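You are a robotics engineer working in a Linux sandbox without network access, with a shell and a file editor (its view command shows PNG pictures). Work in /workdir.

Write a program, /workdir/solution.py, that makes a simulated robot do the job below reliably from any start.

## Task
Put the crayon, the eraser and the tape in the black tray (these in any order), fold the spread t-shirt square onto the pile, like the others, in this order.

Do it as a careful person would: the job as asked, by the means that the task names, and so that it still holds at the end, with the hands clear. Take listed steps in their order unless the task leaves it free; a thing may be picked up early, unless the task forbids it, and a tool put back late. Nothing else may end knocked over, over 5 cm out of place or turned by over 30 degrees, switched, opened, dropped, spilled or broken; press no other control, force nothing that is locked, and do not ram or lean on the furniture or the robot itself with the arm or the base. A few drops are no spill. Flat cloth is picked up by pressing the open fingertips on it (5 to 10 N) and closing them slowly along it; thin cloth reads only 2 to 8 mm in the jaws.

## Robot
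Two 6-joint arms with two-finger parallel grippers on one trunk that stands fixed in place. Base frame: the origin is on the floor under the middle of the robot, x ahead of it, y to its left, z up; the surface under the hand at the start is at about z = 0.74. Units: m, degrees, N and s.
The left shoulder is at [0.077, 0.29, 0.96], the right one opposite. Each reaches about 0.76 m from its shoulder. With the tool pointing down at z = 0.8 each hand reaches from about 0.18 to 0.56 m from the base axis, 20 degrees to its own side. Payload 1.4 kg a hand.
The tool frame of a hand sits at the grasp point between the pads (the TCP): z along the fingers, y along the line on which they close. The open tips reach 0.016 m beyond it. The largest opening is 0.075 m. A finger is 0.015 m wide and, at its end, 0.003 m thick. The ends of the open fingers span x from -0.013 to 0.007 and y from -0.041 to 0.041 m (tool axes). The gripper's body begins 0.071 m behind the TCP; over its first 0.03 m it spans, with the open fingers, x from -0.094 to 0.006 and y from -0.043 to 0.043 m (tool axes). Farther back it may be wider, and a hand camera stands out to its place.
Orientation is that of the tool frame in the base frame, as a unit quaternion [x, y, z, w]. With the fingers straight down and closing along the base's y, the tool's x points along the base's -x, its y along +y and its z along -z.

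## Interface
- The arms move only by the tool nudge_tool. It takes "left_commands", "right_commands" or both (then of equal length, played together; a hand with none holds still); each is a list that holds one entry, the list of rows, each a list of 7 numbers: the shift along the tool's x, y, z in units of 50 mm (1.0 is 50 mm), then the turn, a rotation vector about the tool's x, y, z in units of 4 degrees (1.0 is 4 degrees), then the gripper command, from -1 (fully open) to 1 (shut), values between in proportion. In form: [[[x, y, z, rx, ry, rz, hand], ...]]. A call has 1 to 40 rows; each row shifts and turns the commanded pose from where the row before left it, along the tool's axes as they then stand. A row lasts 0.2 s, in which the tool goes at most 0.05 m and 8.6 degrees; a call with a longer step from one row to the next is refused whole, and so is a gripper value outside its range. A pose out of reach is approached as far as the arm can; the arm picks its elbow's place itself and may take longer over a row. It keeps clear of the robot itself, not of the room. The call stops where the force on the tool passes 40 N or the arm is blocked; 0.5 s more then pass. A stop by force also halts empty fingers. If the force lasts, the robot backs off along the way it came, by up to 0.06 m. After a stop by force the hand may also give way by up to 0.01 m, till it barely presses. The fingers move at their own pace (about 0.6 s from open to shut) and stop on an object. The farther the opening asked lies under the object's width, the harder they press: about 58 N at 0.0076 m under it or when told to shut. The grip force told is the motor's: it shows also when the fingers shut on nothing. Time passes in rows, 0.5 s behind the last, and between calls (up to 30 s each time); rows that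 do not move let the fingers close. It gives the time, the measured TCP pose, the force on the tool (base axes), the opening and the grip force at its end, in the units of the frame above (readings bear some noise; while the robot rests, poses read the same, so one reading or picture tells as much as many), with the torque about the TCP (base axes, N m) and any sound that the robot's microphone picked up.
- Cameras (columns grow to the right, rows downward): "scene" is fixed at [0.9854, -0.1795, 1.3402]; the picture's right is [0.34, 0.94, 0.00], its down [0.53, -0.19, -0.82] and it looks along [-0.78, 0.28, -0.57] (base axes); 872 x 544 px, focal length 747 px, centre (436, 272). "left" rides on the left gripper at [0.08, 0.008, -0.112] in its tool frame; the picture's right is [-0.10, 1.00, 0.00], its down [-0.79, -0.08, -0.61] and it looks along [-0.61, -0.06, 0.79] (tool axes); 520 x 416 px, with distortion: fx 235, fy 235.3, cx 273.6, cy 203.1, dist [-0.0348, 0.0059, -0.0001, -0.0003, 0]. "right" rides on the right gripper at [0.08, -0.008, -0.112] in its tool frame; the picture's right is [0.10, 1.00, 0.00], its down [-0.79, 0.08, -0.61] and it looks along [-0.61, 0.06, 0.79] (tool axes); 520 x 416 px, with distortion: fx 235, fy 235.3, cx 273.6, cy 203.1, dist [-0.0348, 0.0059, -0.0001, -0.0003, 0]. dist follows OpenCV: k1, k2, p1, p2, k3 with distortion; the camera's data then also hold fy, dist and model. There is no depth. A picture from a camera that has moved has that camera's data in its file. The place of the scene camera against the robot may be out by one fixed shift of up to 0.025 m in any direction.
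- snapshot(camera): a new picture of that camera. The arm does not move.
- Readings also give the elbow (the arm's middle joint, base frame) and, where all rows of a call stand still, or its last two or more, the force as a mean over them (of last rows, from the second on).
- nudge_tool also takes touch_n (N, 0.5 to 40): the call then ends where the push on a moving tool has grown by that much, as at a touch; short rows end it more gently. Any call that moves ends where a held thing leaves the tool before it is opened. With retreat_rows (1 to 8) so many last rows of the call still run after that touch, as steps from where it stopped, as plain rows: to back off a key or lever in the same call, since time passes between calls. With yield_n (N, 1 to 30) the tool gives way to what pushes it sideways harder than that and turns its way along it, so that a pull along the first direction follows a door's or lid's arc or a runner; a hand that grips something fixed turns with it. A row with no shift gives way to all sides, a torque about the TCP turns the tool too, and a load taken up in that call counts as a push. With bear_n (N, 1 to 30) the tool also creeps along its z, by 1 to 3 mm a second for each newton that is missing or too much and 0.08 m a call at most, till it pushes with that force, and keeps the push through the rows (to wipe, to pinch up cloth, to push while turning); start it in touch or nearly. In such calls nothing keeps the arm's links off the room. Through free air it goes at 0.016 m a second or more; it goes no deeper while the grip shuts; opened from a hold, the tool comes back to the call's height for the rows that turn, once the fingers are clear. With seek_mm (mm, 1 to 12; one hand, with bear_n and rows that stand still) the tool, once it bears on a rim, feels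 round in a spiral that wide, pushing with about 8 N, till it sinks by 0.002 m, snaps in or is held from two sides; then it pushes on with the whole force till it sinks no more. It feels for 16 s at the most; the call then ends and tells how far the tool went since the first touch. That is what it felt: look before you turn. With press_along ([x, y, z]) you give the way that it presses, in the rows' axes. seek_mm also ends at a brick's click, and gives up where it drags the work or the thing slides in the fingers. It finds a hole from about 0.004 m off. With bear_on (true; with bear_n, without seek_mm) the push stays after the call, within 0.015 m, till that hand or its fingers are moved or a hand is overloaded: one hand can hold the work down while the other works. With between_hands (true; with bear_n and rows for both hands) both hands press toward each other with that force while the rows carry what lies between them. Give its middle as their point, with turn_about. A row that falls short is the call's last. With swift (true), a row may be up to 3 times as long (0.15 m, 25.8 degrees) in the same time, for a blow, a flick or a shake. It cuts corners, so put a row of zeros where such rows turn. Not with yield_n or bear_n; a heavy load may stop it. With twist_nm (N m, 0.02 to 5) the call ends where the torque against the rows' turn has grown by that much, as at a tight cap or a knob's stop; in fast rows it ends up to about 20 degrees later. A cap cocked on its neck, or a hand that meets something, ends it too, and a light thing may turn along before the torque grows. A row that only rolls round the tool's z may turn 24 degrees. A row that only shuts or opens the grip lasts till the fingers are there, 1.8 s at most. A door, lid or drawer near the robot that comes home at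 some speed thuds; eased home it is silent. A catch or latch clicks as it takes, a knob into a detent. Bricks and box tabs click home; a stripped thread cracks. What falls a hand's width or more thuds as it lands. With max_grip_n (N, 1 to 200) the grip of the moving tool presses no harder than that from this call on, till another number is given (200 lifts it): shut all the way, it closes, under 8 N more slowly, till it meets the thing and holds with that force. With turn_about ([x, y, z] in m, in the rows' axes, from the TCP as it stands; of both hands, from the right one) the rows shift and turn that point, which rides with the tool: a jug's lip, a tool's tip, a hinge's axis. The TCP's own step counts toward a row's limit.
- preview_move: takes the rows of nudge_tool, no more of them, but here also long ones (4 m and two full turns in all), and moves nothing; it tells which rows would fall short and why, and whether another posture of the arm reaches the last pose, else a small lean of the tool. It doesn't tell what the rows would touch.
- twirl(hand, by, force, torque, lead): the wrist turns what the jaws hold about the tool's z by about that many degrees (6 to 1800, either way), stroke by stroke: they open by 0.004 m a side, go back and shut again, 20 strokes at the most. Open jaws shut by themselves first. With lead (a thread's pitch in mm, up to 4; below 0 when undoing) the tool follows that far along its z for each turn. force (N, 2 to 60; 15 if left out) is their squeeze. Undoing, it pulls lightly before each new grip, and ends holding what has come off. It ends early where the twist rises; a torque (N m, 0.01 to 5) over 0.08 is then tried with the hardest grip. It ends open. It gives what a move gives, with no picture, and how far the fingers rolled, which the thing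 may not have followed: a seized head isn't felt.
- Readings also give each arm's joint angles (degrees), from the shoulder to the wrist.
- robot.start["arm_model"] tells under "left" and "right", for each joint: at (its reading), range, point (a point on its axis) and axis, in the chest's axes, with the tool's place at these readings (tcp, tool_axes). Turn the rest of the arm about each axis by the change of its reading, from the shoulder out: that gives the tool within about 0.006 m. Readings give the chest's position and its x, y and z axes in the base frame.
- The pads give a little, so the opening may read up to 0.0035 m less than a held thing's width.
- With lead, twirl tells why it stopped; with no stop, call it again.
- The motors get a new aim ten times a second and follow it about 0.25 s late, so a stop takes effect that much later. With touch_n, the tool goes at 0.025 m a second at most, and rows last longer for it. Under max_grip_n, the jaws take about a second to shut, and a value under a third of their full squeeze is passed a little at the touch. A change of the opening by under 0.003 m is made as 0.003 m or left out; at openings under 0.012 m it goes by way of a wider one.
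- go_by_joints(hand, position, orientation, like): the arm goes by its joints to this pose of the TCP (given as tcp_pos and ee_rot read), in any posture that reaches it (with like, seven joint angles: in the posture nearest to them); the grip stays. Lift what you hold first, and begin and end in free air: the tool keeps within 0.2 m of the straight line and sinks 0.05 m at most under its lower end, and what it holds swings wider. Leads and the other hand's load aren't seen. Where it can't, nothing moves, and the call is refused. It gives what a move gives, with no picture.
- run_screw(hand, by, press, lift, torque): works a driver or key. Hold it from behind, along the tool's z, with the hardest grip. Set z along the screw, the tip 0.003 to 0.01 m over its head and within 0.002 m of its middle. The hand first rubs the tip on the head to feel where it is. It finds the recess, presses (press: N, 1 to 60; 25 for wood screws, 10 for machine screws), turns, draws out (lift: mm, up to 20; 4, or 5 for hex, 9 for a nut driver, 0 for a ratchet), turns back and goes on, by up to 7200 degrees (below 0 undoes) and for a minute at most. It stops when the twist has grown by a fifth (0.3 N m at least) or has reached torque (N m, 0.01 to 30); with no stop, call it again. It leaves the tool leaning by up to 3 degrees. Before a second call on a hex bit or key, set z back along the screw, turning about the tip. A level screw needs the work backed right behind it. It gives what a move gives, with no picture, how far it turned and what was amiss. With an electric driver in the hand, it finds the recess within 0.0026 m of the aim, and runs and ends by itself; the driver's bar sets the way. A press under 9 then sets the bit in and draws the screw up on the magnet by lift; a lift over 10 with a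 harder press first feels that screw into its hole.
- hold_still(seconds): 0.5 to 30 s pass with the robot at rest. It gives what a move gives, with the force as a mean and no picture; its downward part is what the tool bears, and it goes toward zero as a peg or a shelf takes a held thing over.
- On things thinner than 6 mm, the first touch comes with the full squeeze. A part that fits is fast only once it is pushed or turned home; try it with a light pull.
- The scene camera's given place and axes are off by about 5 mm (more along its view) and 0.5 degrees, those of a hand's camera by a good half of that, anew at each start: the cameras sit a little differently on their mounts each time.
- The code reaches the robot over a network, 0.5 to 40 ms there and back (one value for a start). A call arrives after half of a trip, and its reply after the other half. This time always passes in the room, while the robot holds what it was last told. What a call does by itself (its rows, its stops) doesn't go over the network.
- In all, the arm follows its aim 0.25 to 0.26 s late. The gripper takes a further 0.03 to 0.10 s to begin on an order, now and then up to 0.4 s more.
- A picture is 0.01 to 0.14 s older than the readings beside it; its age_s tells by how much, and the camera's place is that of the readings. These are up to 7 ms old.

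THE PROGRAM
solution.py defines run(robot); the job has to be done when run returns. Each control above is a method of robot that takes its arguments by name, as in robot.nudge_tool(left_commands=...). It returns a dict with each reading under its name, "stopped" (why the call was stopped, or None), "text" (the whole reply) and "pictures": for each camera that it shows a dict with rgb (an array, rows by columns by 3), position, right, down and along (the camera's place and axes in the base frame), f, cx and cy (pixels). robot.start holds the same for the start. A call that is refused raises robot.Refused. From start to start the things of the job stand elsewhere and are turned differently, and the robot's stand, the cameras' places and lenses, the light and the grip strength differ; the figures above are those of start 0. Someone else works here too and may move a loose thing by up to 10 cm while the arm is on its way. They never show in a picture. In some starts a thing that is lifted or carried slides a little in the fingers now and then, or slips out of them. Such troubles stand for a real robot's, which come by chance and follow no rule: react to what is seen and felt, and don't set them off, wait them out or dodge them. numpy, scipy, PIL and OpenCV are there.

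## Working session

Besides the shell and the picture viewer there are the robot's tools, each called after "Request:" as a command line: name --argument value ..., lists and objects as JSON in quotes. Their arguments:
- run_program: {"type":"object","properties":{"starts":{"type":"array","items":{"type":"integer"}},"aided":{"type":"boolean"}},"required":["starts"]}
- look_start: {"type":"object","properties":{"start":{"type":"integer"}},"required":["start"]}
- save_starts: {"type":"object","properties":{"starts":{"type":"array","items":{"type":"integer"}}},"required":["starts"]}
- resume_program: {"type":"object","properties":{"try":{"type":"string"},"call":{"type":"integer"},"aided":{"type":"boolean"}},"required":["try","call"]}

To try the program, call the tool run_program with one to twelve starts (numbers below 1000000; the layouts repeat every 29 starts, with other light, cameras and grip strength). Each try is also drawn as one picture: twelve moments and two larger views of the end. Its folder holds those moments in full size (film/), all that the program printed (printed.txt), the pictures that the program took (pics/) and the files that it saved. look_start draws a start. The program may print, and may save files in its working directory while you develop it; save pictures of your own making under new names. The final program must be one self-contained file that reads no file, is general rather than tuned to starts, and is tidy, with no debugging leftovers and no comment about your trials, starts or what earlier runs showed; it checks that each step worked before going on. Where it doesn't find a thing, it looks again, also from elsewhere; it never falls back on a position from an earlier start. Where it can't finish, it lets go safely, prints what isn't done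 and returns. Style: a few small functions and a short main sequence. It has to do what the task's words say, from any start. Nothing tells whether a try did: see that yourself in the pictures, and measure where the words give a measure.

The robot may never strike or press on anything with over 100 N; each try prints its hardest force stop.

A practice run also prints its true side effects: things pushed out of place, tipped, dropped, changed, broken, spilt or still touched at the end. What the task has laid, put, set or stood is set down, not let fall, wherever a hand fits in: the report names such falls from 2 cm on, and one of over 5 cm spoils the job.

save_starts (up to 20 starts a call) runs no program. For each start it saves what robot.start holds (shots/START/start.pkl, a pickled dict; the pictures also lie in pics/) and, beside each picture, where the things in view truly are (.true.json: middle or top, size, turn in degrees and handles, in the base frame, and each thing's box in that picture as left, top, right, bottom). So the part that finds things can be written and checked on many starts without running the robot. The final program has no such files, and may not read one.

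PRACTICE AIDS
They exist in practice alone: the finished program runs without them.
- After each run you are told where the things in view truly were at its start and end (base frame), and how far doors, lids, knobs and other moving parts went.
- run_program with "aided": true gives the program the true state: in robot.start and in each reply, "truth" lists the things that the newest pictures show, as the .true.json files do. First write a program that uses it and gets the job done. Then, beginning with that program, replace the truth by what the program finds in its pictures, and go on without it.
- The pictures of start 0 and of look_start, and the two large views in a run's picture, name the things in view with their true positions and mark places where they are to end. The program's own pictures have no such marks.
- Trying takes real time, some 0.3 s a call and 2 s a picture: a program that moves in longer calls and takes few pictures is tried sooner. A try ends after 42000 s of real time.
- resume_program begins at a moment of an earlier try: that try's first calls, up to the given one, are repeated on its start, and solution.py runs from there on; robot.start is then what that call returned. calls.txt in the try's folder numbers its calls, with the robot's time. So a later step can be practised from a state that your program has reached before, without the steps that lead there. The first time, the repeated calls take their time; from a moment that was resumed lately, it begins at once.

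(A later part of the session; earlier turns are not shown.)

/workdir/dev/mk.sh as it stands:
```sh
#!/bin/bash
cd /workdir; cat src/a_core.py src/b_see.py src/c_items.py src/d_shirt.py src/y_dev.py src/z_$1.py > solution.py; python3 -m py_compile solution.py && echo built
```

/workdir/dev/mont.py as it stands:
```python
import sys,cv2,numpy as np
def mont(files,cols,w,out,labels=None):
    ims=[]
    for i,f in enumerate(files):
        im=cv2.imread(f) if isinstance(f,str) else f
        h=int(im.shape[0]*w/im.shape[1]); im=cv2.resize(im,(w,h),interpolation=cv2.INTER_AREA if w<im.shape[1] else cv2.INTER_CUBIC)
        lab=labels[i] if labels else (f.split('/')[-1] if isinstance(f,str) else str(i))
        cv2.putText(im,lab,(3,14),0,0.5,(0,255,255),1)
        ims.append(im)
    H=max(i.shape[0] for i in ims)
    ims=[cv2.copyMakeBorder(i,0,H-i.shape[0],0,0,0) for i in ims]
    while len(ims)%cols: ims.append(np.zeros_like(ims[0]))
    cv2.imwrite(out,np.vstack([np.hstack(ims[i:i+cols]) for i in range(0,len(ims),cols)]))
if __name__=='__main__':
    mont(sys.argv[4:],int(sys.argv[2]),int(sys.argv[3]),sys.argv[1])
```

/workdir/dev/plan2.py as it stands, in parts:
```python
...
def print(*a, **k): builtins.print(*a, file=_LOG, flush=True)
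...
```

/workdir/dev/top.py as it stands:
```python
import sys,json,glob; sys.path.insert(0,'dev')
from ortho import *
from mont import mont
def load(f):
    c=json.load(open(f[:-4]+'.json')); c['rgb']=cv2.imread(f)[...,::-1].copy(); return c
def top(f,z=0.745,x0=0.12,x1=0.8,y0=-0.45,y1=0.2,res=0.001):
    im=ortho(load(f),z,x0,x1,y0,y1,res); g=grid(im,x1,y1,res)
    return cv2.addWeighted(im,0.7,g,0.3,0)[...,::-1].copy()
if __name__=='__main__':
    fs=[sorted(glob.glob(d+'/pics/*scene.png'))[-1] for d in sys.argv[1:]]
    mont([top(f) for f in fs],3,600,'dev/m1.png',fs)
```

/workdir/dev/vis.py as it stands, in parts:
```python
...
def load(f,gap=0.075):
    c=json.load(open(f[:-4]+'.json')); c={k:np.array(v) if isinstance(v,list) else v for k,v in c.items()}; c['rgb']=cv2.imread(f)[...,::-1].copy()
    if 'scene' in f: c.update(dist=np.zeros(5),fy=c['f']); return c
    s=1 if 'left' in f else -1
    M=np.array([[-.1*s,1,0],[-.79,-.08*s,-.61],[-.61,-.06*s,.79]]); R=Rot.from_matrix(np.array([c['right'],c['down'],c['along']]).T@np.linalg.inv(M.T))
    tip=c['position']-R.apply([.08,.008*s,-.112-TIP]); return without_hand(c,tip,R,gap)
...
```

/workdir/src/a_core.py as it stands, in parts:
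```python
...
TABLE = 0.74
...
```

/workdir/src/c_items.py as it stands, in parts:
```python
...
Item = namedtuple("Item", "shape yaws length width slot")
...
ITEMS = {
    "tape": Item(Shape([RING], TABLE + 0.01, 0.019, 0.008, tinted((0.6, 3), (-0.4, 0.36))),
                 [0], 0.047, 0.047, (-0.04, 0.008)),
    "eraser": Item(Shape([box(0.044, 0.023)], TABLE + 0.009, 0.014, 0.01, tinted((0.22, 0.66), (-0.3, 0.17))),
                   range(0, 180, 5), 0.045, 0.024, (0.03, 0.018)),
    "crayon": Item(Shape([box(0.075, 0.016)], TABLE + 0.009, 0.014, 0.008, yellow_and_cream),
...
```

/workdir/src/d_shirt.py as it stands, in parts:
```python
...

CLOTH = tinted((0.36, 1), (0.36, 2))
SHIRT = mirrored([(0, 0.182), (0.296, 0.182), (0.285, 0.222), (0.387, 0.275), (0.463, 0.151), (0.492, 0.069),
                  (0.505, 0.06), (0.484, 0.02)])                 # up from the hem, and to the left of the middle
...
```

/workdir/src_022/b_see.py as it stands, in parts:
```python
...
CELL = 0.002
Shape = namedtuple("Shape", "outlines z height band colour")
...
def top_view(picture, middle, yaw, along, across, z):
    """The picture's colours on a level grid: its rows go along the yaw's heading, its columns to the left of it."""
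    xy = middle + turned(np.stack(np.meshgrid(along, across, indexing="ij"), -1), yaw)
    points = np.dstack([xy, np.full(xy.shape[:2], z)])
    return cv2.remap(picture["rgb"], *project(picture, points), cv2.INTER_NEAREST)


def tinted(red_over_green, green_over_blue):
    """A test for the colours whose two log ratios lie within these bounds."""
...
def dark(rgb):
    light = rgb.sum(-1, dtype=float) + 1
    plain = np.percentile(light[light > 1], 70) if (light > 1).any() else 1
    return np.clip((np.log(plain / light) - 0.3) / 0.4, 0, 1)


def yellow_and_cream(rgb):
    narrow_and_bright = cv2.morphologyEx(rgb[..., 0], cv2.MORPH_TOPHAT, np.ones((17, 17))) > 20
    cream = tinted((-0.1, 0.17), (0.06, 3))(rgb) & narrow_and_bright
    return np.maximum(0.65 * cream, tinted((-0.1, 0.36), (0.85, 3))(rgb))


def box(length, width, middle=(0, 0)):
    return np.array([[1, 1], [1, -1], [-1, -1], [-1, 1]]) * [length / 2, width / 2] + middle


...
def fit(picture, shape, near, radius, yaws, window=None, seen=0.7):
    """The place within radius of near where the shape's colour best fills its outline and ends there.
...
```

```bash
cd /workdir; ls runs | tail -15; ls runs/023_start0/ runs/023_start0/pics | head -80; grep -v '^ t=' runs/023_start0/log.txt | cut -c1-400 | head -40; cat dev/vis.py
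```

```text
022_start4
022_start7
022_start8
023_start0
023_start10
023_start12
023_start13
023_start14
023_start17
023_start19
023_start20
023_start21
023_start23
023_start24
023_start5
runs/023_start0/:
calls.txt
film
film.png
log.txt
pics
printed.txt
solution.py

runs/023_start0/pics:
000_left.json
000_left.png
000_right.json
000_right.png
000_scene.json
000_scene.png
004_left.json
004_left.png
008_left.json
008_left.png
011_left.json
011_left.png
015_left.json
015_left.png
018_left.json
018_left.png
027_left.json
027_left.png
036_left.json
036_left.png
040_left.json
040_left.png
043_left.json
043_left.png
047_left.json
047_left.png
050_left.json
050_left.png
054_left.json
054_left.png
057_left.json
057_left.png
061_left.json
061_left.png
064_left.json
064_left.png
068_left.json
068_left.png
071_left.json
071_left.png
075_left.json
075_left.png
078_left.json
078_left.png
082_left.json
082_left.png
085_left.json
085_left.png
089_left.json
089_left.png
092_left.json
092_left.png
096_left.json
096_left.png
099_left.json
099_left.png
102_scene.json
102_scene.png
search tray [0.4  0.15] Place(xy=array([0.524, 0.184]), yaw=176.0, score=0.8106297444105148)
over tray Place(xy=array([0.526, 0.194]), yaw=176.0, score=0.8577040691468016)
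in tray {'tape': Place(xy=array([0.526, 0.194]), yaw=0, score=0), 'eraser': Place(xy=array([0.526, 0.194]), yaw=35.0, score=3.513507484953493e-09), 'crayon': Place(xy=array([0.454, 0.184]), yaw=85.0, score=0.026510473060590106)} ['tape', 'eraser', 'crayon']
search tape [0.4  0.15] Place(xy=array([0.436, 0.036]), yaw=0.0, score=0.8538206219673157)
close Place(xy=array([0.438, 0.04 ]), yaw=0.0, score=0.8090873846729916) Grasp(yaw=315.0, pitch=0, back=0)
close Place(xy=array([0.436, 0.04 ]), yaw=0.0, score=0.7979886477043231) Grasp(yaw=300.0, pitch=0, back=0)
tray Place(xy=array([0.522, 0.196]), yaw=178.0, score=0.875722594649609)
search tray [0.526 0.194] Place(xy=array([0.526, 0.194]), yaw=176.0, score=0.8694237768650055)
over tray Place(xy=array([0.526, 0.194]), yaw=176.0, score=0.8614381849765778)
in tray {'tape': Place(xy=array([0.492, 0.202]), yaw=0.0, score=0.8577576955840369), 'eraser': Place(xy=array([0.502, 0.214]), yaw=110.0, score=0.09763566056927347), 'crayon': Place(xy=array([0.48 , 0.162]), yaw=0.0, score=0.041072242230692266)} ['eraser', 'crayon']
search eraser [0.4  0.15] Place(xy=array([0.472, 0.192]), yaw=85.0, score=0.16139295751462018)
search eraser [0.56 0.18] Place(xy=array([0.506, 0.214]), yaw=105.0, score=0.12145755472779274)
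search eraser [0.26 0.12] Place(xy=array([0.32, 0.04]), yaw=85.0, score=0.2713564078807831)
search eraser [0.45 0.  ] Place(xy=array([0.48 , 0.174]), yaw=120.0, score=0.1546328770928308)
search eraser [0.45 0.33] Place(xy=array([0.476, 0.226]), yaw=0.0, score=0.2800443883538246)
search eraser [0.72 0.12] Place(xy=array([0.636, 0.032]), yaw=110.0, score=0.03054060980910693)
search eraser [ 0.3  -0.08] Place(xy=array([0.322, 0.036]), yaw=90.0, score=0.4141743735894561)
search tray [0.526 0.194] Place(xy=array([0.526, 0.194]), yaw=176.0, score=0.8617815971374512)
over tray Place(xy=array([0.526, 0.196]), yaw=176.0, score=0.8492075466712316)
in tray {'tape': Place(xy=array([0.492, 0.204]), yaw=0.0, score=0.837622210948207), 'eraser': Place(xy=array([0.506, 0.21 ]), yaw=90.0, score=0.13541457369383642), 'crayon': Place(xy=array([0.476, 0.172]), yaw=25.0, score=0.03121348766036318)} ['eraser', 'crayon']
search eraser [0.4  0.15] Place(xy=array([0.324, 0.056]), yaw=80.0, score=0.39521253514289856)
search eraser [0.56 0.18] Place(xy=array([0.478, 0.198]), yaw=90.0, score=0.11585713955760002)
search eraser [0.26 0.12] Place(xy=array([0.322, 0.04 ]), yaw=85.0, score=0.37420782293379307)
search eraser [0.45 0.  ] Place(xy=array([0.478, 0.176]), yaw=140.0, score=0.15094707599282264)
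search eraser [0.45 0.33] Place(xy=array([0.476, 0.226]), yaw=0.0, score=0.30216719275712967)
search eraser [0.72 0.12] Place(xy=array([0.63 , 0.042]), yaw=105.0, score=0.037533544659614566)
search eraser [ 0.3  -0.08] Place(xy=array([0.322, 0.036]), yaw=90.0, score=0.38915646481513977)
   TRUTH end shirt {'corners': [[0.194, -0.352, 0.743], [0.581, -0.445, 0.743], [0.581, 0.104, 0.743], [0.194, 0.012, 0.742]], 'neck': [0.678, -0.17, 0.742], 'top_z': 0.747, 'own_corners': [[0.194, 0.012, 0.742], [0.194, -0.352, 0.743], [0.581, -0.445, 0.743], [0.581, 0.104, 0.743]]}
   TRUTH end pile [0.332, -0.486, 0.771] -89.0
import os,json,glob,sys; sys.path.insert(0,'/workdir/dev')
from mont import mont
os.chdir('/tmp')
for _f in ('a_core','b_see','c_items','d_shirt'):
    if os.path.exists(f'/workdir/src/{_f}.py'): exec(open(f'/workdir/src/{_f}.py').read())
os.chdir('/workdir')
def load(f,gap=0.075):
    c=json.load(open(f[:-4]+'.json')); c={k:np.array(v) if isinstance(v,list) else v for k,v in c.items()}; c['rgb']=cv2.imread(f)[...,::-1].copy()
    if 'scene' in f: c.update(dist=np.zeros(5),fy=c['f']); return c
    s=1 if 'left' in f else -1
    M=np.array([[-.1*s,1,0],[-.79,-.08*s,-.61],[-.61,-.06*s,.79]]); R=Rot.from_matrix(np.array([c['right'],c['down'],c['along']]).T@np.linalg.inv(M.T))
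    tip=c['position']-R.apply([.08,.008*s,-.112-TIP]); return without_hand(c,tip,R,gap)
def show(pic,shape,place,half=0.06,size=240):
    g=np.linspace(half,-half,size); rgb=top_view(pic,place.xy,0,g,g,shape.z); m=(shape.colour(rgb)*rgb.any(-1)*255).astype('u1'); im=np.hstack([rgb[...,::-1],np.dstack([m]*3)]).copy()
    for o in shape.outlines:
        p=((half-turned(o,place.yaw)[:,::-1])/(2*half)*size).astype('i4'); cv2.polylines(im,[p,p+[size,0]],True,(0,255,0),1)
    return im
```

```bash
cd /workdir; cat > dev/e1.py <<'E'
exec(open('/workdir/dev/vis.py').read())
ims=[]
for n in ('000','004','047','054','068','082'):
    f=f'runs/023_start0/pics/{n}_left.png'
    ims.append(cv2.imread(f))
    p=load(f); sh=ITEMS['eraser'].shape
    pl=fit(p,sh,np.array([.323,.05]),0.04,ITEMS['eraser'].yaws,seen=.5)
    rgb=top_view(p,pl.xy,pl.yaw,np.linspace(-.015,.015,7),np.linspace(-.005,.005,3),sh.z).reshape(-1,3)
    l=np.log(rgb+3.)
    print(n,pl,np.median(rgb,0),np.round(l[:,0]-l[:,1],2)[1::3],np.round(l[:,1]-l[:,2],2)[1::3])
cv2.imwrite('dev/m1.png',np.vstack([np.hstack(ims[:3]),np.hstack(ims[3:])]))
E
python3 dev/e1.py; ls dev
```

```text
000 Place(xy=array([0.323, 0.048]), yaw=85.0, score=np.float64(0.8751111535131931)) [254. 175. 182.] [0.42 0.4  0.38 0.35 0.32 0.3  0.27] [-0.05 -0.05 -0.03 -0.03 -0.03 -0.02 -0.02]
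004 Place(xy=array([0.323, 0.056]), yaw=75.0, score=np.float64(0.19472727857343852)) [254. 225. 226.] [0.12 0.12 0.12 0.12 0.12 0.12 0.14] [-0.01 -0.   -0.01 -0.01 -0.01 -0.   -0.01]
047 Place(xy=array([0.323, 0.05 ]), yaw=0, score=0) [0. 0. 0.] [0. 0. 0. 0. 0. 0. 0.] [0. 0. 0. 0. 0. 0. 0.]
054 Place(xy=array([0.349, 0.01 ]), yaw=0.0, score=np.float64(0.010392853162426573)) [170. 182. 193.] [ 0.    0.    0.   -0.06 -0.06 -0.06 -0.05] [ 0.    0.    0.   -0.05 -0.06 -0.06 -0.05]
068 Place(xy=array([0.319, 0.046]), yaw=90.0, score=np.float64(0.25788581271525024)) [255. 221. 223.] [0.13 0.14 0.13 0.13 0.14 0.14 0.14] [-0.01 -0.01 -0.   -0.01 -0.01 -0.01 -0.01]
082 Place(xy=array([0.323, 0.05 ]), yaw=0, score=0) [0. 0. 0.] [0. 0. 0. 0. 0. 0. 0.] [0. 0. 0. 0. 0. 0. 0.]
b0.png
b1.png
b2.png
beam.py
cls.py
col.py
core.py
dbg.py
e1.py
e2.py
e3.py
e4.py
e5.py
e6.py
e7.py
end.py
f2.py
far.py
fin.py
hang.py
hang2.py
ids.py
inset.py
lg.sh
lib0.py
m1.png
m2.png
meas.py
mk.sh
mock.py
mont.py
o.png
ortho.py
p.png
pile.py
plan1.py
plan2.py
pv.py
reach.py
seq.py
skew.py
strip.py
t10.py
t11.py
t12.py
t2.py
t20.py
t21.py
t22.py
t23.py
t24.py
t25.py
t26.py
t3.py
t4.py
t5.py
t6.py
t7.py
t8.py
t9.py
table.py
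tmpl.py
top.py
touch.py
traycases.pkl
var.py
vis.py
wp.py
```

View /workdir/dev/m1.png

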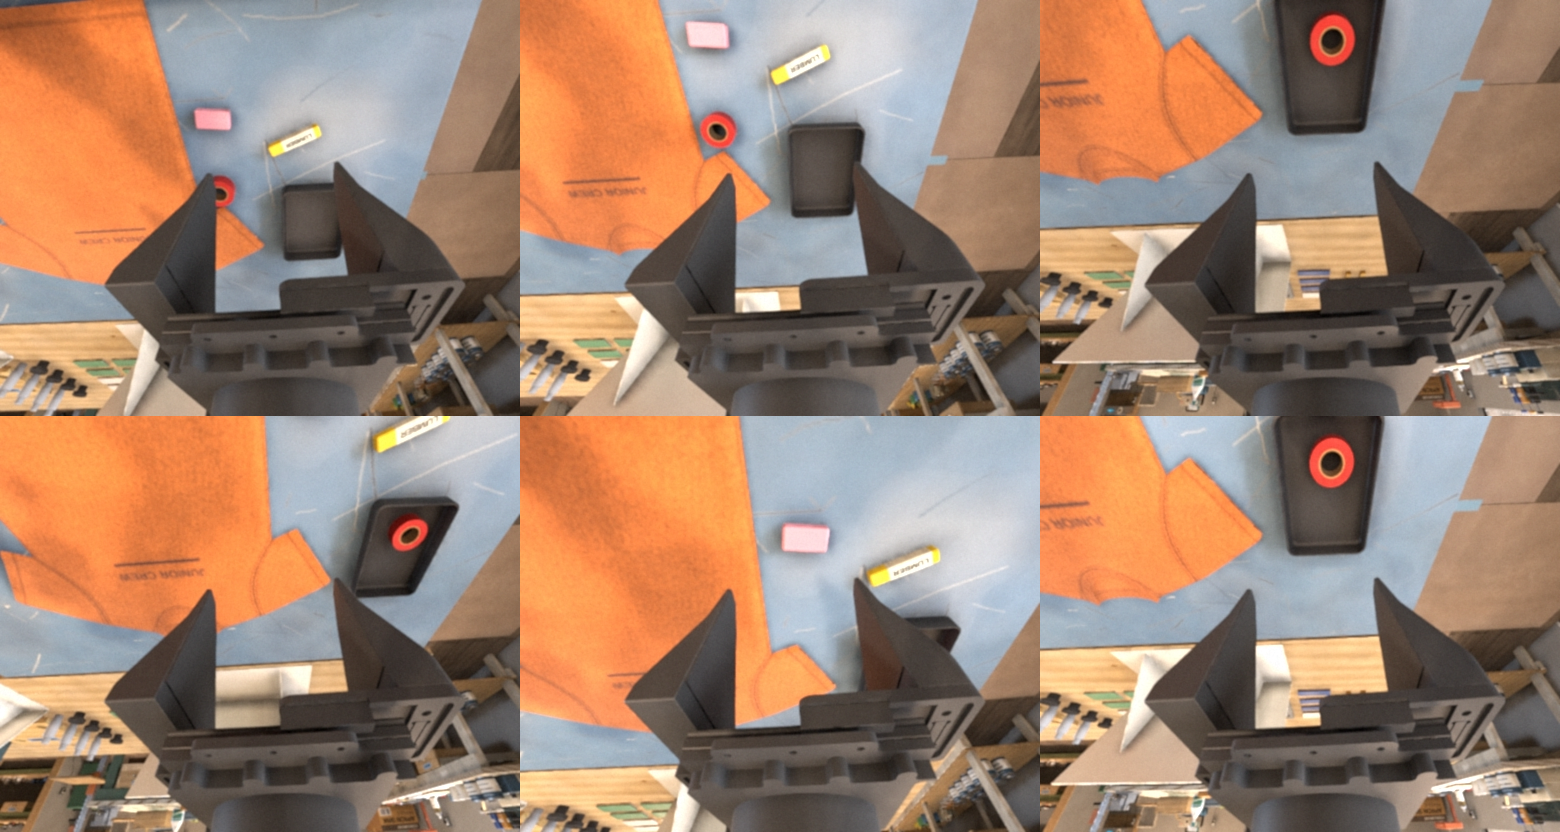

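```bash
cd /workdir; ls runs | sed 's/_start.*//' | uniq -c | tr '\n' ' '; python3 -c "
import json;d=json.load(open('shots/0/pics/000_scene.true.json'));print(json.dumps(d)[:1500])"; cat dev/col.py | head -30; nproc
```

```text
      1 003       1 004       3 005       1 006       1 007       6 008      12 009       1 010       1 011       6 012       6 013       1 014       6 015       6 016      12 017      12 018      12 019      12 020       1 021      12 022      12 023 {"time_s": 0.0, "things": [{"name": "crayon", "centre": [0.361, 0.169, 0.748], "size": [0.075, 0.016, 0.016], "yaw": -68.0, "tilt": 0, "foot_top_z": [0.74, 0.756], "box": [492, 316, 542, 356]}, {"name": "black tray", "top": [0.516, 0.203, 0.744], "size": [0.1, 0.15], "yaw": -91.0}, {"name": "eraser", "centre": [0.325, 0.063, 0.748], "size": [0.045, 0.024, 0.016], "yaw": -96.0, "tilt": 0, "foot_top_z": [0.74, 0.756], "box": [404, 324, 444, 349]}, {"name": "tape", "centre": [0.437, 0.051, 0.749], "size": [0.047, 0.047, 0.019], "yaw": -114.0, "tilt": 0, "foot_top_z": [0.74, 0.759], "box": [427, 379, 470, 422]}, {"name": "orange t-shirt", "centre": [0.454, -0.17, 0.742], "corners": [[0.194, -0.352, 0.743], [0.581, -0.445, 0.743], [0.581, 0.104, 0.743], [0.194, 0.012, 0.742]], "top_z": 0.747, "own_corners": [[0.194, 0.012, 0.742], [0.194, -0.352, 0.743], [0.581, -0.445, 0.743], [0.581, 0.104, 0.743]], "lies_open": 1.0, "neck": [0.678, -0.17, 0.742], "box": [44, 288, 555, 544]}, {"name": "tray", "centre": [0.516, 0.203, 0.754], "size": [0.11, 0.16, 0.028], "yaw": -91.0, "tilt": 0, "foot_top_z": [0.74, 0.768], "box": [532, 347, 695, 487]}, {"name": "folded orange t-shirt", "centre": [0.332, -0.486, 0.771], "size": [0.215, 0.244, 0.021], "yaw": -89.0, "tilt": 0, "foot_top_z": [0.761, 0.781], "box": [0, 355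, 9, 491]}, {"name": "folded orange t-shirt", "centre": [0.329, -0.483, 0.75], "size": [0.215, 0.244, 0.021], "yaw": -91.0, "tilt": 0, "foot_top_z": [0.738, 0.762], "box": [0, 366, 
import sys,json,glob; sys.path.insert(0,'/workdir/dev')
from top import *
rows={}
for s in range(40):
    f=f'/workdir/shots/{s}/pics/000_scene.png'; cam=load(f); T={t['name']:t for t in json.load(open(f[:-4]+'.true.json'))['things']}
    def col(P):
        u,v=project(cam,np.array(P,float)); ok=(u>2)&(u<cam['rgb'].shape[1]-3)&(v>2)&(v<cam['rgb'].shape[0]-3)
        return np.median([cam['rgb'][int(b),int(a)] for a,b in zip(u[ok],v[ok])],0) if ok.any() else None
    t=T['orange t-shirt']; hx,cy=t['own_corners'][0][0],t['centre'][1]
    rows.setdefault('shirt',[]).append(col([[hx+u,cy+v,.742] for u in (.1,.2,.3,.4) for v in(-.1,0,.1)]))
    rows.setdefault('table',[]).append(col([[hx+u,cy+v,.74] for u in (0,.05,.1,.2,.3,.5) for v in(.22,.3,.5)]))
    rows.setdefault('floor',[]).append(col([[hx-.07,cy+v,.74] for v in(-.3,-.2,.2,.3,.5)]))
for k,v in rows.items():
    v=np.array([a for a in v if a is not None]); S=v.sum(1)
    print(k,'S',np.percentile(S,[0,10,50,90,100]),'\n   (R-B)/S',np.percentile((v[:,0]-v[:,2])/S,[0,10,50,90,100]).round(2),'(R-G)/S',np.percentile((v[:,0]-v[:,1])/S,[0,10,50,90,100]).round(2),'(G-B)/S',np.percentile((v[:,1]-v[:,2])/S,[0,10,50,90,100]).round(2))
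2
```

```bash
cd /workdir; cat > dev/e1.py <<'E'
exec(open('/workdir/dev/vis.py').read())
import pickle
# crops round the eraser and the crayon in every left picture of the item phase, before they were moved
any_pink=lambda rgb: tinted((0.04,0.66),(-0.3,0.17))(rgb)
out=[]
for d in sorted(glob.glob('runs/0*')):
    s=int(d.split('start')[1]); 
    T={t['name']:t for t in json.load(open(f'shots/{s%29}/pics/000_scene.true.json'))['things']}
    if 'eraser' not in T or 'crayon' not in T: continue
    fs=sorted(glob.glob(d+'/pics/*_left.png'))[:6]
    for f in fs:
        p=load(f)
        for name in ('eraser','crayon'):
            t=T[name]; sh=ITEMS[name].shape
            if name=='eraser': sh=sh._replace(colour=any_pink)
            pl=fit(p,sh,np.array(t['centre'][:2]),0.04,t['yaw']+np.array([-5,0,5]),seen=.85)
            if pl.score>.45:
                rgb=top_view(p,pl.xy,pl.yaw,np.linspace(-.015,.015,11),np.linspace(-.004,.004,3),sh.z).reshape(-1,3)
                m=np.median(rgb,0) if name=='eraser' else np.percentile(rgb,75,axis=0)
                out.append((f,name,pl.xy,pl.yaw,m))
pickle.dump(out,open('dev/cols.pkl','wb'))
for name in ('eraser','crayon'):
    m=np.array([o[4] for o in out if o[1]==name]); l=np.log(m+3); a,b=l[:,0]-l[:,1],l[:,1]-l[:,2]; c=m[:,0]>245
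    for tag,k in (('clipped',c),('not',~c)):
        print(name,tag,k.sum(),'r/g',np.percentile(a[k],[0,2,10,50,90,98,100]).round(2),'g/b',np.percentile(b[k],[0,2,10,50,90,98,100]).round(2),'diff',np.percentile((a-b)[k],[0,2,10,50,90,98,100]).round(2))
    if name=='eraser':
        for i in np.argsort(a)[:25]: print([o for o in out if o[1]==name][i][0],m[i])
E
time python3 dev/e1.py
```

```text
eraser clipped 56 r/g [0.08 0.13 0.29 0.37 0.41 0.48 0.49] g/b [-0.05 -0.04 -0.02 -0.01  0.04  0.05  0.05] diff [0.09 0.14 0.28 0.4  0.43 0.43 0.46]
eraser not 294 r/g [0.34 0.37 0.41 0.44 0.48 0.51 0.53] g/b [-0.09 -0.08 -0.07  0.    0.05  0.07  0.08] diff [0.33 0.35 0.4  0.44 0.49 0.53 0.54]
runs/023_start0/pics/011_left.png [255. 234. 236.]
runs/023_start0/pics/004_left.png [255. 225. 227.]
runs/017_start14/pics/004_left.png [255. 207. 209.]
runs/023_start14/pics/004_left.png [255. 207. 209.]
runs/022_start27/pics/015_left.png [254. 202. 195.]
runs/022_start27/pics/004_left.png [254. 194. 188.]
runs/023_start14/pics/018_left.png [255. 187. 189.]
runs/017_start14/pics/018_left.png [255. 185. 187.]
runs/022_start4/pics/011_left.png [255. 184. 186.]
runs/023_start14/pics/015_left.png [255. 182. 183.]
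runs/017_start14/pics/015_left.png [255. 182. 184.]
runs/019_start6/pics/008_left.png [245. 173. 171.]
runs/022_start4/pics/000_left.png [238. 168. 169.]
runs/016_start27/pics/000_left.png [254. 179. 174.]
runs/022_start27/pics/000_left.png [254. 179. 174.]
runs/022_start4/pics/004_left.png [238. 167. 168.]
runs/018_start30/pics/000_left.png [232. 161. 158.]
runs/020_start26/pics/015_left.png [255. 177. 172.]
runs/018_start30/pics/011_left.png [237. 164. 161.]
runs/018_start30/pics/004_left.png [200. 138. 135.]
runs/017_start26/pics/015_left.png [255. 176. 171.]
runs/023_start0/pics/000_left.png [254. 175. 181.]
runs/016_start27/pics/005_left.png [254. 175. 169.]
runs/018_start47/pics/005_left.png [254. 175. 182.]
runs/018_start47/pics/012_left.png [255. 175. 183.]
crayon clipped 24 r/g [0.   0.   0.   0.01 0.04 0.05 0.06] g/b [0.07 0.07 0.12 0.15 0.19 0.2  0.2 ] diff [-0.19 -0.18 -0.16 -0.12 -0.11 -0.07 -0.07]
crayon not 217 r/g [0.   0.01 0.02 0.07 0.1  0.11 0.13] g/b [0.07 0.08 0.11 0.17 0.22 0.23 0.28] diff [-0.17 -0.15 -0.13 -0.1  -0.06 -0.03 -0.03]
real	0m18.654s
user	0m16.675s
sys	0m0.504s
```

```bash
cd /workdir; python3 - <<'E'
import re
p='src/b_see.py'; s=open(p).read()
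s=s.replace('''def yellow_and_cream(rgb):''','''def pink(rgb):
    """Pink patches, also where glare clips their red, but not the thin seams round red things."""
    glaring = (rgb[..., 0] > 245) & tinted((0.035, 0.66), (-0.3, 0.06))(rgb)
    patches = (glaring | tinted((0.2, 0.66), (-0.3, 0.17))(rgb)).astype("u1")
    return cv2.morphologyEx(patches, cv2.MORPH_OPEN, np.ones((3, 3)))


def yellow_and_cream(rgb):''')
open(p,'w').write(s)
p='src/c_items.py'; s=open(p).read()
s=s.replace('''    "eraser": Item(Shape([box(0.044, 0.023)], TABLE + 0.009, 0.014, 0.01, tinted((0.22, 0.66), (-0.3, 0.17))),
''','''    "eraser": Item(Shape([box(0.044, 0.023)], TABLE + 0.009, 0.014, 0.01, pink),
''')
open(p,'w').write(s)
E
cat > dev/e2.py <<'E'
exec(open('/workdir/dev/vis.py').read())
import pickle
out=pickle.load(open('dev/cols.pkl','rb'))
old=ITEMS['eraser'].shape._replace(colour=tinted((0.22, 0.66), (-0.3, 0.17)))
R=[]
for f,name,xy,yaw,m in out:
    p=load(f); sh=ITEMS[name].shape
    a=fit(p,sh,xy,.01,yaw+np.array([-5,0,5]),seen=.85).score
    if name=='eraser': b=fit(p,old,xy,.01,yaw+np.array([-5,0,5]),seen=.85).score; c=fit(p,ITEMS['crayon'].shape,xy,.02,range(0,180,10),seen=.85).score
    else: b=0; c=fit(p,ITEMS['eraser'].shape,xy,.02,range(0,180,10),seen=.85).score
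    R.append((name,a,b,c,f))
for n in ('eraser','crayon'):
    r=sorted([x for x in R if x[0]==n],key=lambda x:x[1])
    print(n,'new',np.percentile([x[1] for x in r],[0,2,10,50]).round(2),'old',np.percentile([x[2] for x in r],[0,2,10,50]).round(2),'other',np.percentile([x[3] for x in r],[50,98,100]).round(2))
    for x in r[:6]: print(x)
for f in sorted(glob.glob('runs/023_start0/pics/*_left.png')):
    p=load(f); print(f[-12:],[ (n,pl.xy.round(3).tolist(),round(float(pl.score),2)) for n,it in ITEMS.items() for pl in [fit(p,it.shape,np.array([.42,.15]),.2,it.yaws,seen=.85)]])
E
time python3 dev/e2.py
```

```text
eraser new [0.45 0.51 0.64 0.88] old [0.12 0.48 0.6  0.87] other [0.   0.11 0.13]
('eraser', np.float64(0.4511960527896881), np.float64(0.44953537797927856), np.float64(8.421247056535944e-18), 'runs/020_start22/pics/008_left.png')
('eraser', np.float64(0.45685580372810364), np.float64(0.475374311208725), np.float64(0.10872271984815599), 'runs/022_start12/pics/018_left.png')
('eraser', np.float64(0.47990914434194565), np.float64(0.47682275623083115), np.float64(0.13345950142667315), 'runs/018_start41/pics/018_left.png')
('eraser', np.float64(0.4815397411584854), np.float64(0.47845329344272614), np.float64(0.12078157113120577), 'runs/017_start12/pics/018_left.png')
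('eraser', np.float64(0.4902564070224762), np.float64(0.49442972987890244), 0, 'runs/020_start7/pics/011_left.png')
('eraser', np.float64(0.4991144761443138), np.float64(0.48440859466791153), np.float64(0.0621634501098564), 'runs/003_start28/pics/000_left.png')
crayon new [0.45 0.48 0.51 0.59] old [0. 0. 0. 0.] other [0.   0.   0.07]
('crayon', np.float64(0.451675308868289), 0, np.float64(6.098635462472161e-18), 'runs/023_start17/pics/015_left.png')
('crayon', np.float64(0.4749186746776104), 0, 0, 'runs/003_start28/pics/000_left.png')
('crayon', np.float64(0.4753814288415015), 0, 0, 'runs/022_start15/pics/005_left.png')
('crayon', np.float64(0.4765129387378693), 0, 0, 'runs/005_start28/pics/028_left.png')
('crayon', np.float64(0.47708361968398094), 0, 0, 'runs/019_start28/pics/049_left.png')
('crayon', np.float64(0.48292498104274273), 0, 0, 'runs/008_start2/pics/028_left.png')
000_left.png [('tape', [0.45, 0.062], 0.1), ('eraser', [0.322, 0.046], 0.78), ('crayon', [0.364, 0.154], 0.49)]
004_left.png [('tape', [0.436, 0.036], 0.78), ('eraser', [0.322, 0.056], 0.78), ('crayon', [0.364, 0.16], 0.41)]
008_left.png [('tape', [0.436, 0.046], 0.84), ('eraser', [0.42, 0.15], 0.0), ('crayon', [0.448, 0.168], 0.04)]
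011_left.png [('tape', [0.436, 0.036], 0.76), ('eraser', [0.324, 0.056], 0.79), ('crayon', [0.364, 0.16], 0.38)]
015_left.png [('tape', [0.436, 0.038], 0.65), ('eraser', [0.42, 0.15], 0.0), ('crayon', [0.372, 0.142], 0.23)]
018_left.png [('tape', [0.436, 0.042], 0.74), ('eraser', [0.324, 0.04], 0.23), ('crayon', [0.558, 0.132], 0.18)]
027_left.png [('tape', [0.492, 0.194], 0.38), ('eraser', [0.544, 0.216], 0.2), ('crayon', [0.554, 0.2], 0.02)]
036_left.png [('tape', [0.492, 0.2], 0.79), ('eraser', [0.438, 0.186], 0.03), ('crayon', [0.44, 0.184], 0.08)]
040_left.png [('tape', [0.49, 0.202], 0.79), ('eraser', [0.464, 0.236], 0.16), ('crayon', [0.458, 0.192], 0.06)]
043_left.png [('tape', [0.49, 0.194], 0.64), ('eraser', [0.324, 0.056], 0.78), ('crayon', [0.362, 0.16], 0.39)]
047_left.png [('tape', [0.492, 0.204], 0.77), ('eraser', [0.42, 0.15], 0.0), ('crayon', [0.494, 0.156], 0.1)]
050_left.png [('tape', [0.498, 0.178], 0.49), ('eraser', [0.322, 0.042], 0.73), ('crayon', [0.366, 0.148], 0.4)]
054_left.png [('tape', [0.498, 0.192], 0.68), ('eraser', [0.486, 0.228], 0.24), ('crayon', [0.382, 0.126], 0.26)]
057_left.png [('tape', [0.484, 0.202], 0.79), ('eraser', [0.476, 0.228], 0.39), ('crayon', [0.358, 0.176], 0.47)]
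061_left.png [('tape', [0.42, 0.15], 0.0), ('eraser', [0.42, 0.15], 0.0), ('crayon', [0.42, 0.15], 0.0)]
064_left.png [('tape', [0.488, 0.174], 0.79), ('eraser', [0.324, 0.036], 0.66), ('crayon', [0.368, 0.144], 0.33)]
068_left.png [('tape', [0.42, 0.15], 0.0), ('eraser', [0.322, 0.048], 0.67), ('crayon', [0.362, 0.156], 0.3)]
071_left.png [('tape', [0.492, 0.202], 0.8), ('eraser', [0.474, 0.222], 0.14), ('crayon', [0.454, 0.184], 0.06)]
075_left.png [('tape', [0.49, 0.204], 0.78), ('eraser', [0.45, 0.216], 0.06), ('crayon', [0.44, 0.176], 0.04)]
078_left.png [('tape', [0.492, 0.194], 0.66), ('eraser', [0.324, 0.056], 0.81), ('crayon', [0.364, 0.16], 0.58)]
082_left.png [('tape', [0.494, 0.206], 0.78), ('eraser', [0.474, 0.22], 0.04), ('crayon', [0.47, 0.156], 0.13)]
085_left.png [('tape', [0.494, 0.178], 0.58), ('eraser', [0.322, 0.04], 0.76), ('crayon', [0.368, 0.15], 0.39)]
089_left.png [('tape', [0.498, 0.192], 0.69), ('eraser', [0.478, 0.228], 0.33), ('crayon', [0.384, 0.126], 0.23)]
092_left.png [('tape', [0.482, 0.202], 0.78), ('eraser', [0.474, 0.228], 0.41), ('crayon', [0.358, 0.176], 0.46)]
096_left.png [('tape', [0.42, 0.15], 0.0), ('eraser', [0.42, 0.15], 0.0), ('crayon', [0.42, 0.15], 0.0)]
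099_left.png [('tape', [0.49, 0.176], 0.81), ('eraser', [0.324, 0.036], 0.65), ('crayon', [0.368, 0.144], 0.32)]
real	0m41.366s
user	0m40.403s
sys	0m0.606s
```

```bash
cd /workdir; cat > dev/e3.py <<'E'
exec(open('/workdir/dev/vis.py').read())
ims=[]
for n,name,xy in (('092','eraser',(.474,.228)),('089','eraser',(.478,.228)),('054','eraser',(.486,.228)),('004','crayon',(.364,.16)),('068','crayon',(.364,.16)),('099','crayon',(.364,.15)),('011','crayon',(.364,.16)),('078','crayon',(.364,.16))):
    p=load(f'runs/023_start0/pics/{n}_left.png'); it=ITEMS[name]
    pl=fit(p,it.shape,np.array(xy),.02,it.yaws,seen=.85)
    g=np.arange(.06,-.06,-CELL); rgb=top_view(p,pl.xy,0,g,g,it.shape.z); m=(it.shape.colour(rgb)*rgb.any(-1)*255).astype('u1')
    im=cv2.resize(np.hstack([rgb[...,::-1],np.dstack([m]*3)]),None,fx=4,fy=4,interpolation=0)
    cv2.putText(im,f'{n} {pl.score:.2f}',(5,15),0,.5,(0,255,0)); ims.append(im)
    if name=='crayon': print(n,top_view(p,pl.xy,pl.yaw,np.linspace(-.035,.035,9),np.array([-.003,.003]),it.shape.z).reshape(9,-1))
cv2.imwrite('dev/m1.png',np.vstack([np.hstack(ims[i:i+2]) for i in range(0,8,2)]))
E
python3 dev/e3.py
```

```text
004 [[250 238 104 252 242  96]
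 [254 254  93 254 255  90]
 [254 254 156 254 254 153]
 [232 224 208 254 253 236]
 [220 211 194 247 245 233]
 [221 209 187 255 254 246]
 [253 251 235 251 249 237]
 [249 245 229 254 255 248]
 [254 254 105 255 254 108]]
068 [[255 255  96 255 253  89]
 [255 255  84 255 254  78]
 [240 231 212 255 255 247]
 [224 212 190 255 255 246]
 [206 191 171 255 255 246]
 [218 206 184 255 254 247]
 [248 245 228 255 255 249]
 [253 253 103 254 242  77]
 [204 202 204 200 198 199]]
099 [[250 229  81 251 228  71]
 [255 254  76 251 237  66]
 [254 254 176 253 247 179]
 [229 217 191 255 254 239]
 [228 214 191 254 253 238]
 [232 222 198 255 254 239]
 [252 251 232 255 255 247]
 [255 255 238 255 254 231]
 [249 246 193 247 241 186]]
011 [[255 252  91 255 252  99]
 [254 255  98 255 255  97]
 [255 255 222 254 254 178]
 [220 207 188 255 254 251]
 [207 195 178 255 254 247]
 [218 206 185 249 244 225]
 [243 238 221 248 244 226]
 [255 255 250 214 202 179]
 [254 253 128 212 201 182]]
078 [[255 253  92 255 243  85]
 [255 254  86 255 249  84]
 [255 255 199 255 255 221]
 [205 192 172 255 254 235]
 [222 214 192 236 230 210]
 [242 236 215 239 231 204]
 [251 248 229 229 219 197]
 [255 255 239 255 255 229]
 [253 248 124 248 242 125]]
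```

View /workdir/dev/m1.png

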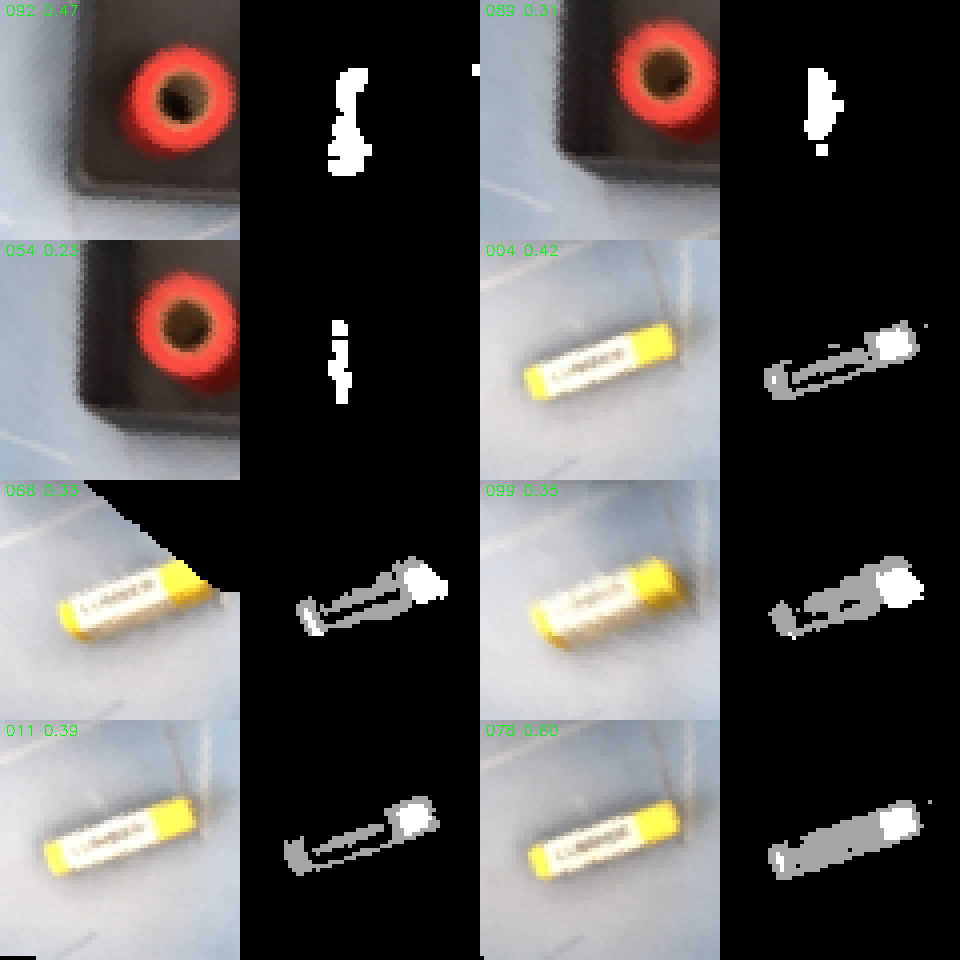

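```bash
cd /workdir; python3 - <<'E'
p='src/b_see.py'; s=open(p).read()
a=s.index('def pink(rgb)'); b=s.index('def box(')
s=s[:a]+'''def glaring(channel):
    return channel > 246


def pink(rgb):
    patches = tinted((0.2, 0.66), (-0.3, 0.17))(rgb) | glaring(rgb[..., 0]) & tinted((0.035, 0.66), (-0.3, 0.06))(rgb)
    return cv2.morphologyEx((patches & (dark(rgb) < 1)).astype("u1"), cv2.MORPH_OPEN, np.ones((3, 3)))


def orange(rgb):
    return tinted((0.36, 1), (0.36, 2))(rgb) | glaring(rgb[..., 0]) & tinted((0.15, 1), (0.55, 2))(rgb)


def yellow_and_cream(rgb):
    narrow_and_bright = cv2.morphologyEx(rgb[..., 0], cv2.MORPH_TOPHAT, np.ones((17, 17))) > 20
    cream = (tinted((-0.1, 0.17), (0.06, 3))(rgb) | glaring(rgb[..., 1])) & narrow_and_bright
    return np.maximum(0.65 * cream, tinted((-0.1, 0.36), (0.85, 3))(rgb))


'''+s[b:]
open(p,'w').write(s)
p='src/d_shirt.py'; s=open(p).read()
s=s.replace('CLOTH = tinted((0.36, 1), (0.36, 2))\n','').replace('CLOTH','orange')
open(p,'w').write(s)
E
sed -i 's/print(x)/print(x[0],np.round(x[1:4],2),x[4])/' dev/e2.py; python3 dev/e2.py
cat > dev/e4.py <<'E'
exec(open('/workdir/dev/vis.py').read())
R=[]
old=tinted((0.36, 1), (0.36, 2))
for f in sorted(glob.glob('runs/02[0-3]*/pics/*t.png')):
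    rgb=cv2.GaussianBlur(cv2.imread(f)[:260,:,::-1],(0,0),.8); n=orange(rgb); o=old(rgb)
    R.append(((n&~o).sum(),o.sum(),f))
R.sort(reverse=True); print(R[:12])
ims=[]
seen=set()
for _,_,f in R:
    if f.split('/')[1] in seen: continue
    seen.add(f.split('/')[1]); im=cv2.imread(f); rgb=cv2.GaussianBlur(im[...,::-1],(0,0),.8); im[orange(rgb)&~old(rgb)]=(0,255,0); ims.append(im)
    if len(ims)==6: break
cv2.imwrite('dev/m1.png',np.vstack([np.hstack(ims[:3]),np.hstack(ims[3:])]))
E
python3 dev/e4.py
```

```text
eraser new [0.45 0.5  0.62 0.87] old [0.12 0.48 0.6  0.87] other [0.   0.11 0.13]
eraser [0.45 0.45 0.  ] runs/020_start22/pics/008_left.png
eraser [0.45 0.48 0.11] runs/022_start12/pics/018_left.png
eraser [0.46 0.48 0.13] runs/018_start41/pics/018_left.png
eraser [0.47 0.48 0.12] runs/017_start12/pics/018_left.png
eraser [0.49 0.49 0.  ] runs/020_start7/pics/011_left.png
eraser [0.5  0.48 0.06] runs/003_start28/pics/000_left.png
crayon new [0.45 0.48 0.51 0.6 ] old [0. 0. 0. 0.] other [0.   0.   0.07]
crayon [0.45 0.   0.  ] runs/023_start17/pics/015_left.png
crayon [0.47 0.   0.  ] runs/003_start28/pics/000_left.png
crayon [0.48 0.   0.  ] runs/022_start15/pics/005_left.png
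crayon [0.48 0.   0.  ] runs/005_start28/pics/028_left.png
crayon [0.48 0.   0.  ] runs/019_start28/pics/049_left.png
crayon [0.48 0.   0.  ] runs/008_start2/pics/028_left.png
000_left.png [('tape', [0.45, 0.062], 0.1), ('eraser', [0.322, 0.046], 0.78), ('crayon', [0.364, 0.154], 0.49)]
004_left.png [('tape', [0.436, 0.036], 0.78), ('eraser', [0.322, 0.056], 0.78), ('crayon', [0.364, 0.16], 0.56)]
008_left.png [('tape', [0.436, 0.046], 0.84), ('eraser', [0.42, 0.15], 0.0), ('crayon', [0.448, 0.168], 0.04)]
011_left.png [('tape', [0.436, 0.036], 0.76), ('eraser', [0.324, 0.056], 0.78), ('crayon', [0.364, 0.16], 0.54)]
015_left.png [('tape', [0.436, 0.038], 0.65), ('eraser', [0.42, 0.15], 0.0), ('crayon', [0.372, 0.144], 0.34)]
018_left.png [('tape', [0.436, 0.042], 0.74), ('eraser', [0.324, 0.04], 0.23), ('crayon', [0.558, 0.132], 0.18)]
027_left.png [('tape', [0.492, 0.194], 0.38), ('eraser', [0.42, 0.15], 0.0), ('crayon', [0.554, 0.2], 0.02)]
036_left.png [('tape', [0.492, 0.2], 0.79), ('eraser', [0.524, 0.35], 0.01), ('crayon', [0.44, 0.184], 0.08)]
040_left.png [('tape', [0.49, 0.202], 0.79), ('eraser', [0.42, 0.15], 0.0), ('crayon', [0.458, 0.192], 0.06)]
043_left.png [('tape', [0.49, 0.194], 0.64), ('eraser', [0.324, 0.056], 0.78), ('crayon', [0.364, 0.16], 0.54)]
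047_left.png [('tape', [0.492, 0.204], 0.77), ('eraser', [0.42, 0.15], 0.0), ('crayon', [0.494, 0.156], 0.1)]
050_left.png [('tape', [0.498, 0.178], 0.49), ('eraser', [0.322, 0.042], 0.73), ('crayon', [0.366, 0.148], 0.42)]
054_left.png [('tape', [0.498, 0.192], 0.68), ('eraser', [0.42, 0.15], 0.0), ('crayon', [0.378, 0.132], 0.28)]
057_left.png [('tape', [0.484, 0.202], 0.79), ('eraser', [0.344, 0.096], 0.05), ('crayon', [0.356, 0.176], 0.59)]
061_left.png [('tape', [0.42, 0.15], 0.0), ('eraser', [0.42, 0.15], 0.0), ('crayon', [0.42, 0.15], 0.0)]
064_left.png [('tape', [0.488, 0.174], 0.79), ('eraser', [0.324, 0.036], 0.66), ('crayon', [0.368, 0.144], 0.34)]
068_left.png [('tape', [0.42, 0.15], 0.0), ('eraser', [0.322, 0.048], 0.67), ('crayon', [0.356, 0.156], 0.33)]
071_left.png [('tape', [0.492, 0.202], 0.8), ('eraser', [0.42, 0.15], 0.0), ('crayon', [0.454, 0.184], 0.06)]
075_left.png [('tape', [0.49, 0.204], 0.78), ('eraser', [0.42, 0.15], 0.0), ('crayon', [0.44, 0.176], 0.04)]
078_left.png [('tape', [0.492, 0.194], 0.66), ('eraser', [0.324, 0.056], 0.81), ('crayon', [0.364, 0.16], 0.6)]
082_left.png [('tape', [0.494, 0.206], 0.78), ('eraser', [0.42, 0.15], 0.0), ('crayon', [0.47, 0.156], 0.13)]
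085_left.png [('tape', [0.494, 0.178], 0.58), ('eraser', [0.322, 0.04], 0.75), ('crayon', [0.366, 0.148], 0.41)]
089_left.png [('tape', [0.498, 0.192], 0.69), ('eraser', [0.42, 0.15], 0.0), ('crayon', [0.384, 0.126], 0.25)]
092_left.png [('tape', [0.482, 0.202], 0.78), ('eraser', [0.344, 0.096], 0.04), ('crayon', [0.358, 0.174], 0.6)]
096_left.png [('tape', [0.42, 0.15], 0.0), ('eraser', [0.42, 0.15], 0.0), ('crayon', [0.42, 0.15], 0.0)]
099_left.png [('tape', [0.49, 0.176], 0.81), ('eraser', [0.324, 0.036], 0.65), ('crayon', [0.368, 0.144], 0.35)]
[(np.int64(1332), np.int64(42314), 'runs/023_start0/pics/018_left.png'), (np.int64(564), np.int64(66067), 'runs/023_start0/pics/099_left.png'), (np.int64(560), np.int64(37013), 'runs/023_start0/pics/050_left.png'), (np.int64(516), np.int64(41443), 'runs/023_start0/pics/011_left.png'), (np.int64(349), np.int64(4050), 'runs/023_start17/pics/034_left.png'), (np.int64(298), np.int64(55081), 'runs/020_start2/pics/050_left.png'), (np.int64(295), np.int64(49129), 'runs/020_start2/pics/018_left.png'), (np.int64(289), np.int64(18225), 'runs/022_start15/pics/088_left.png'), (np.int64(266), np.int64(46680), 'runs/023_start21/pics/047_left.png'), (np.int64(257), np.int64(21743), 'runs/020_start26/pics/095_left.png'), (np.int64(235), np.int64(13737), 'runs/022_start33/pics/092_left.png'), (np.int64(213), np.int64(19927), 'runs/022_start8/pics/046_left.png')]
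```

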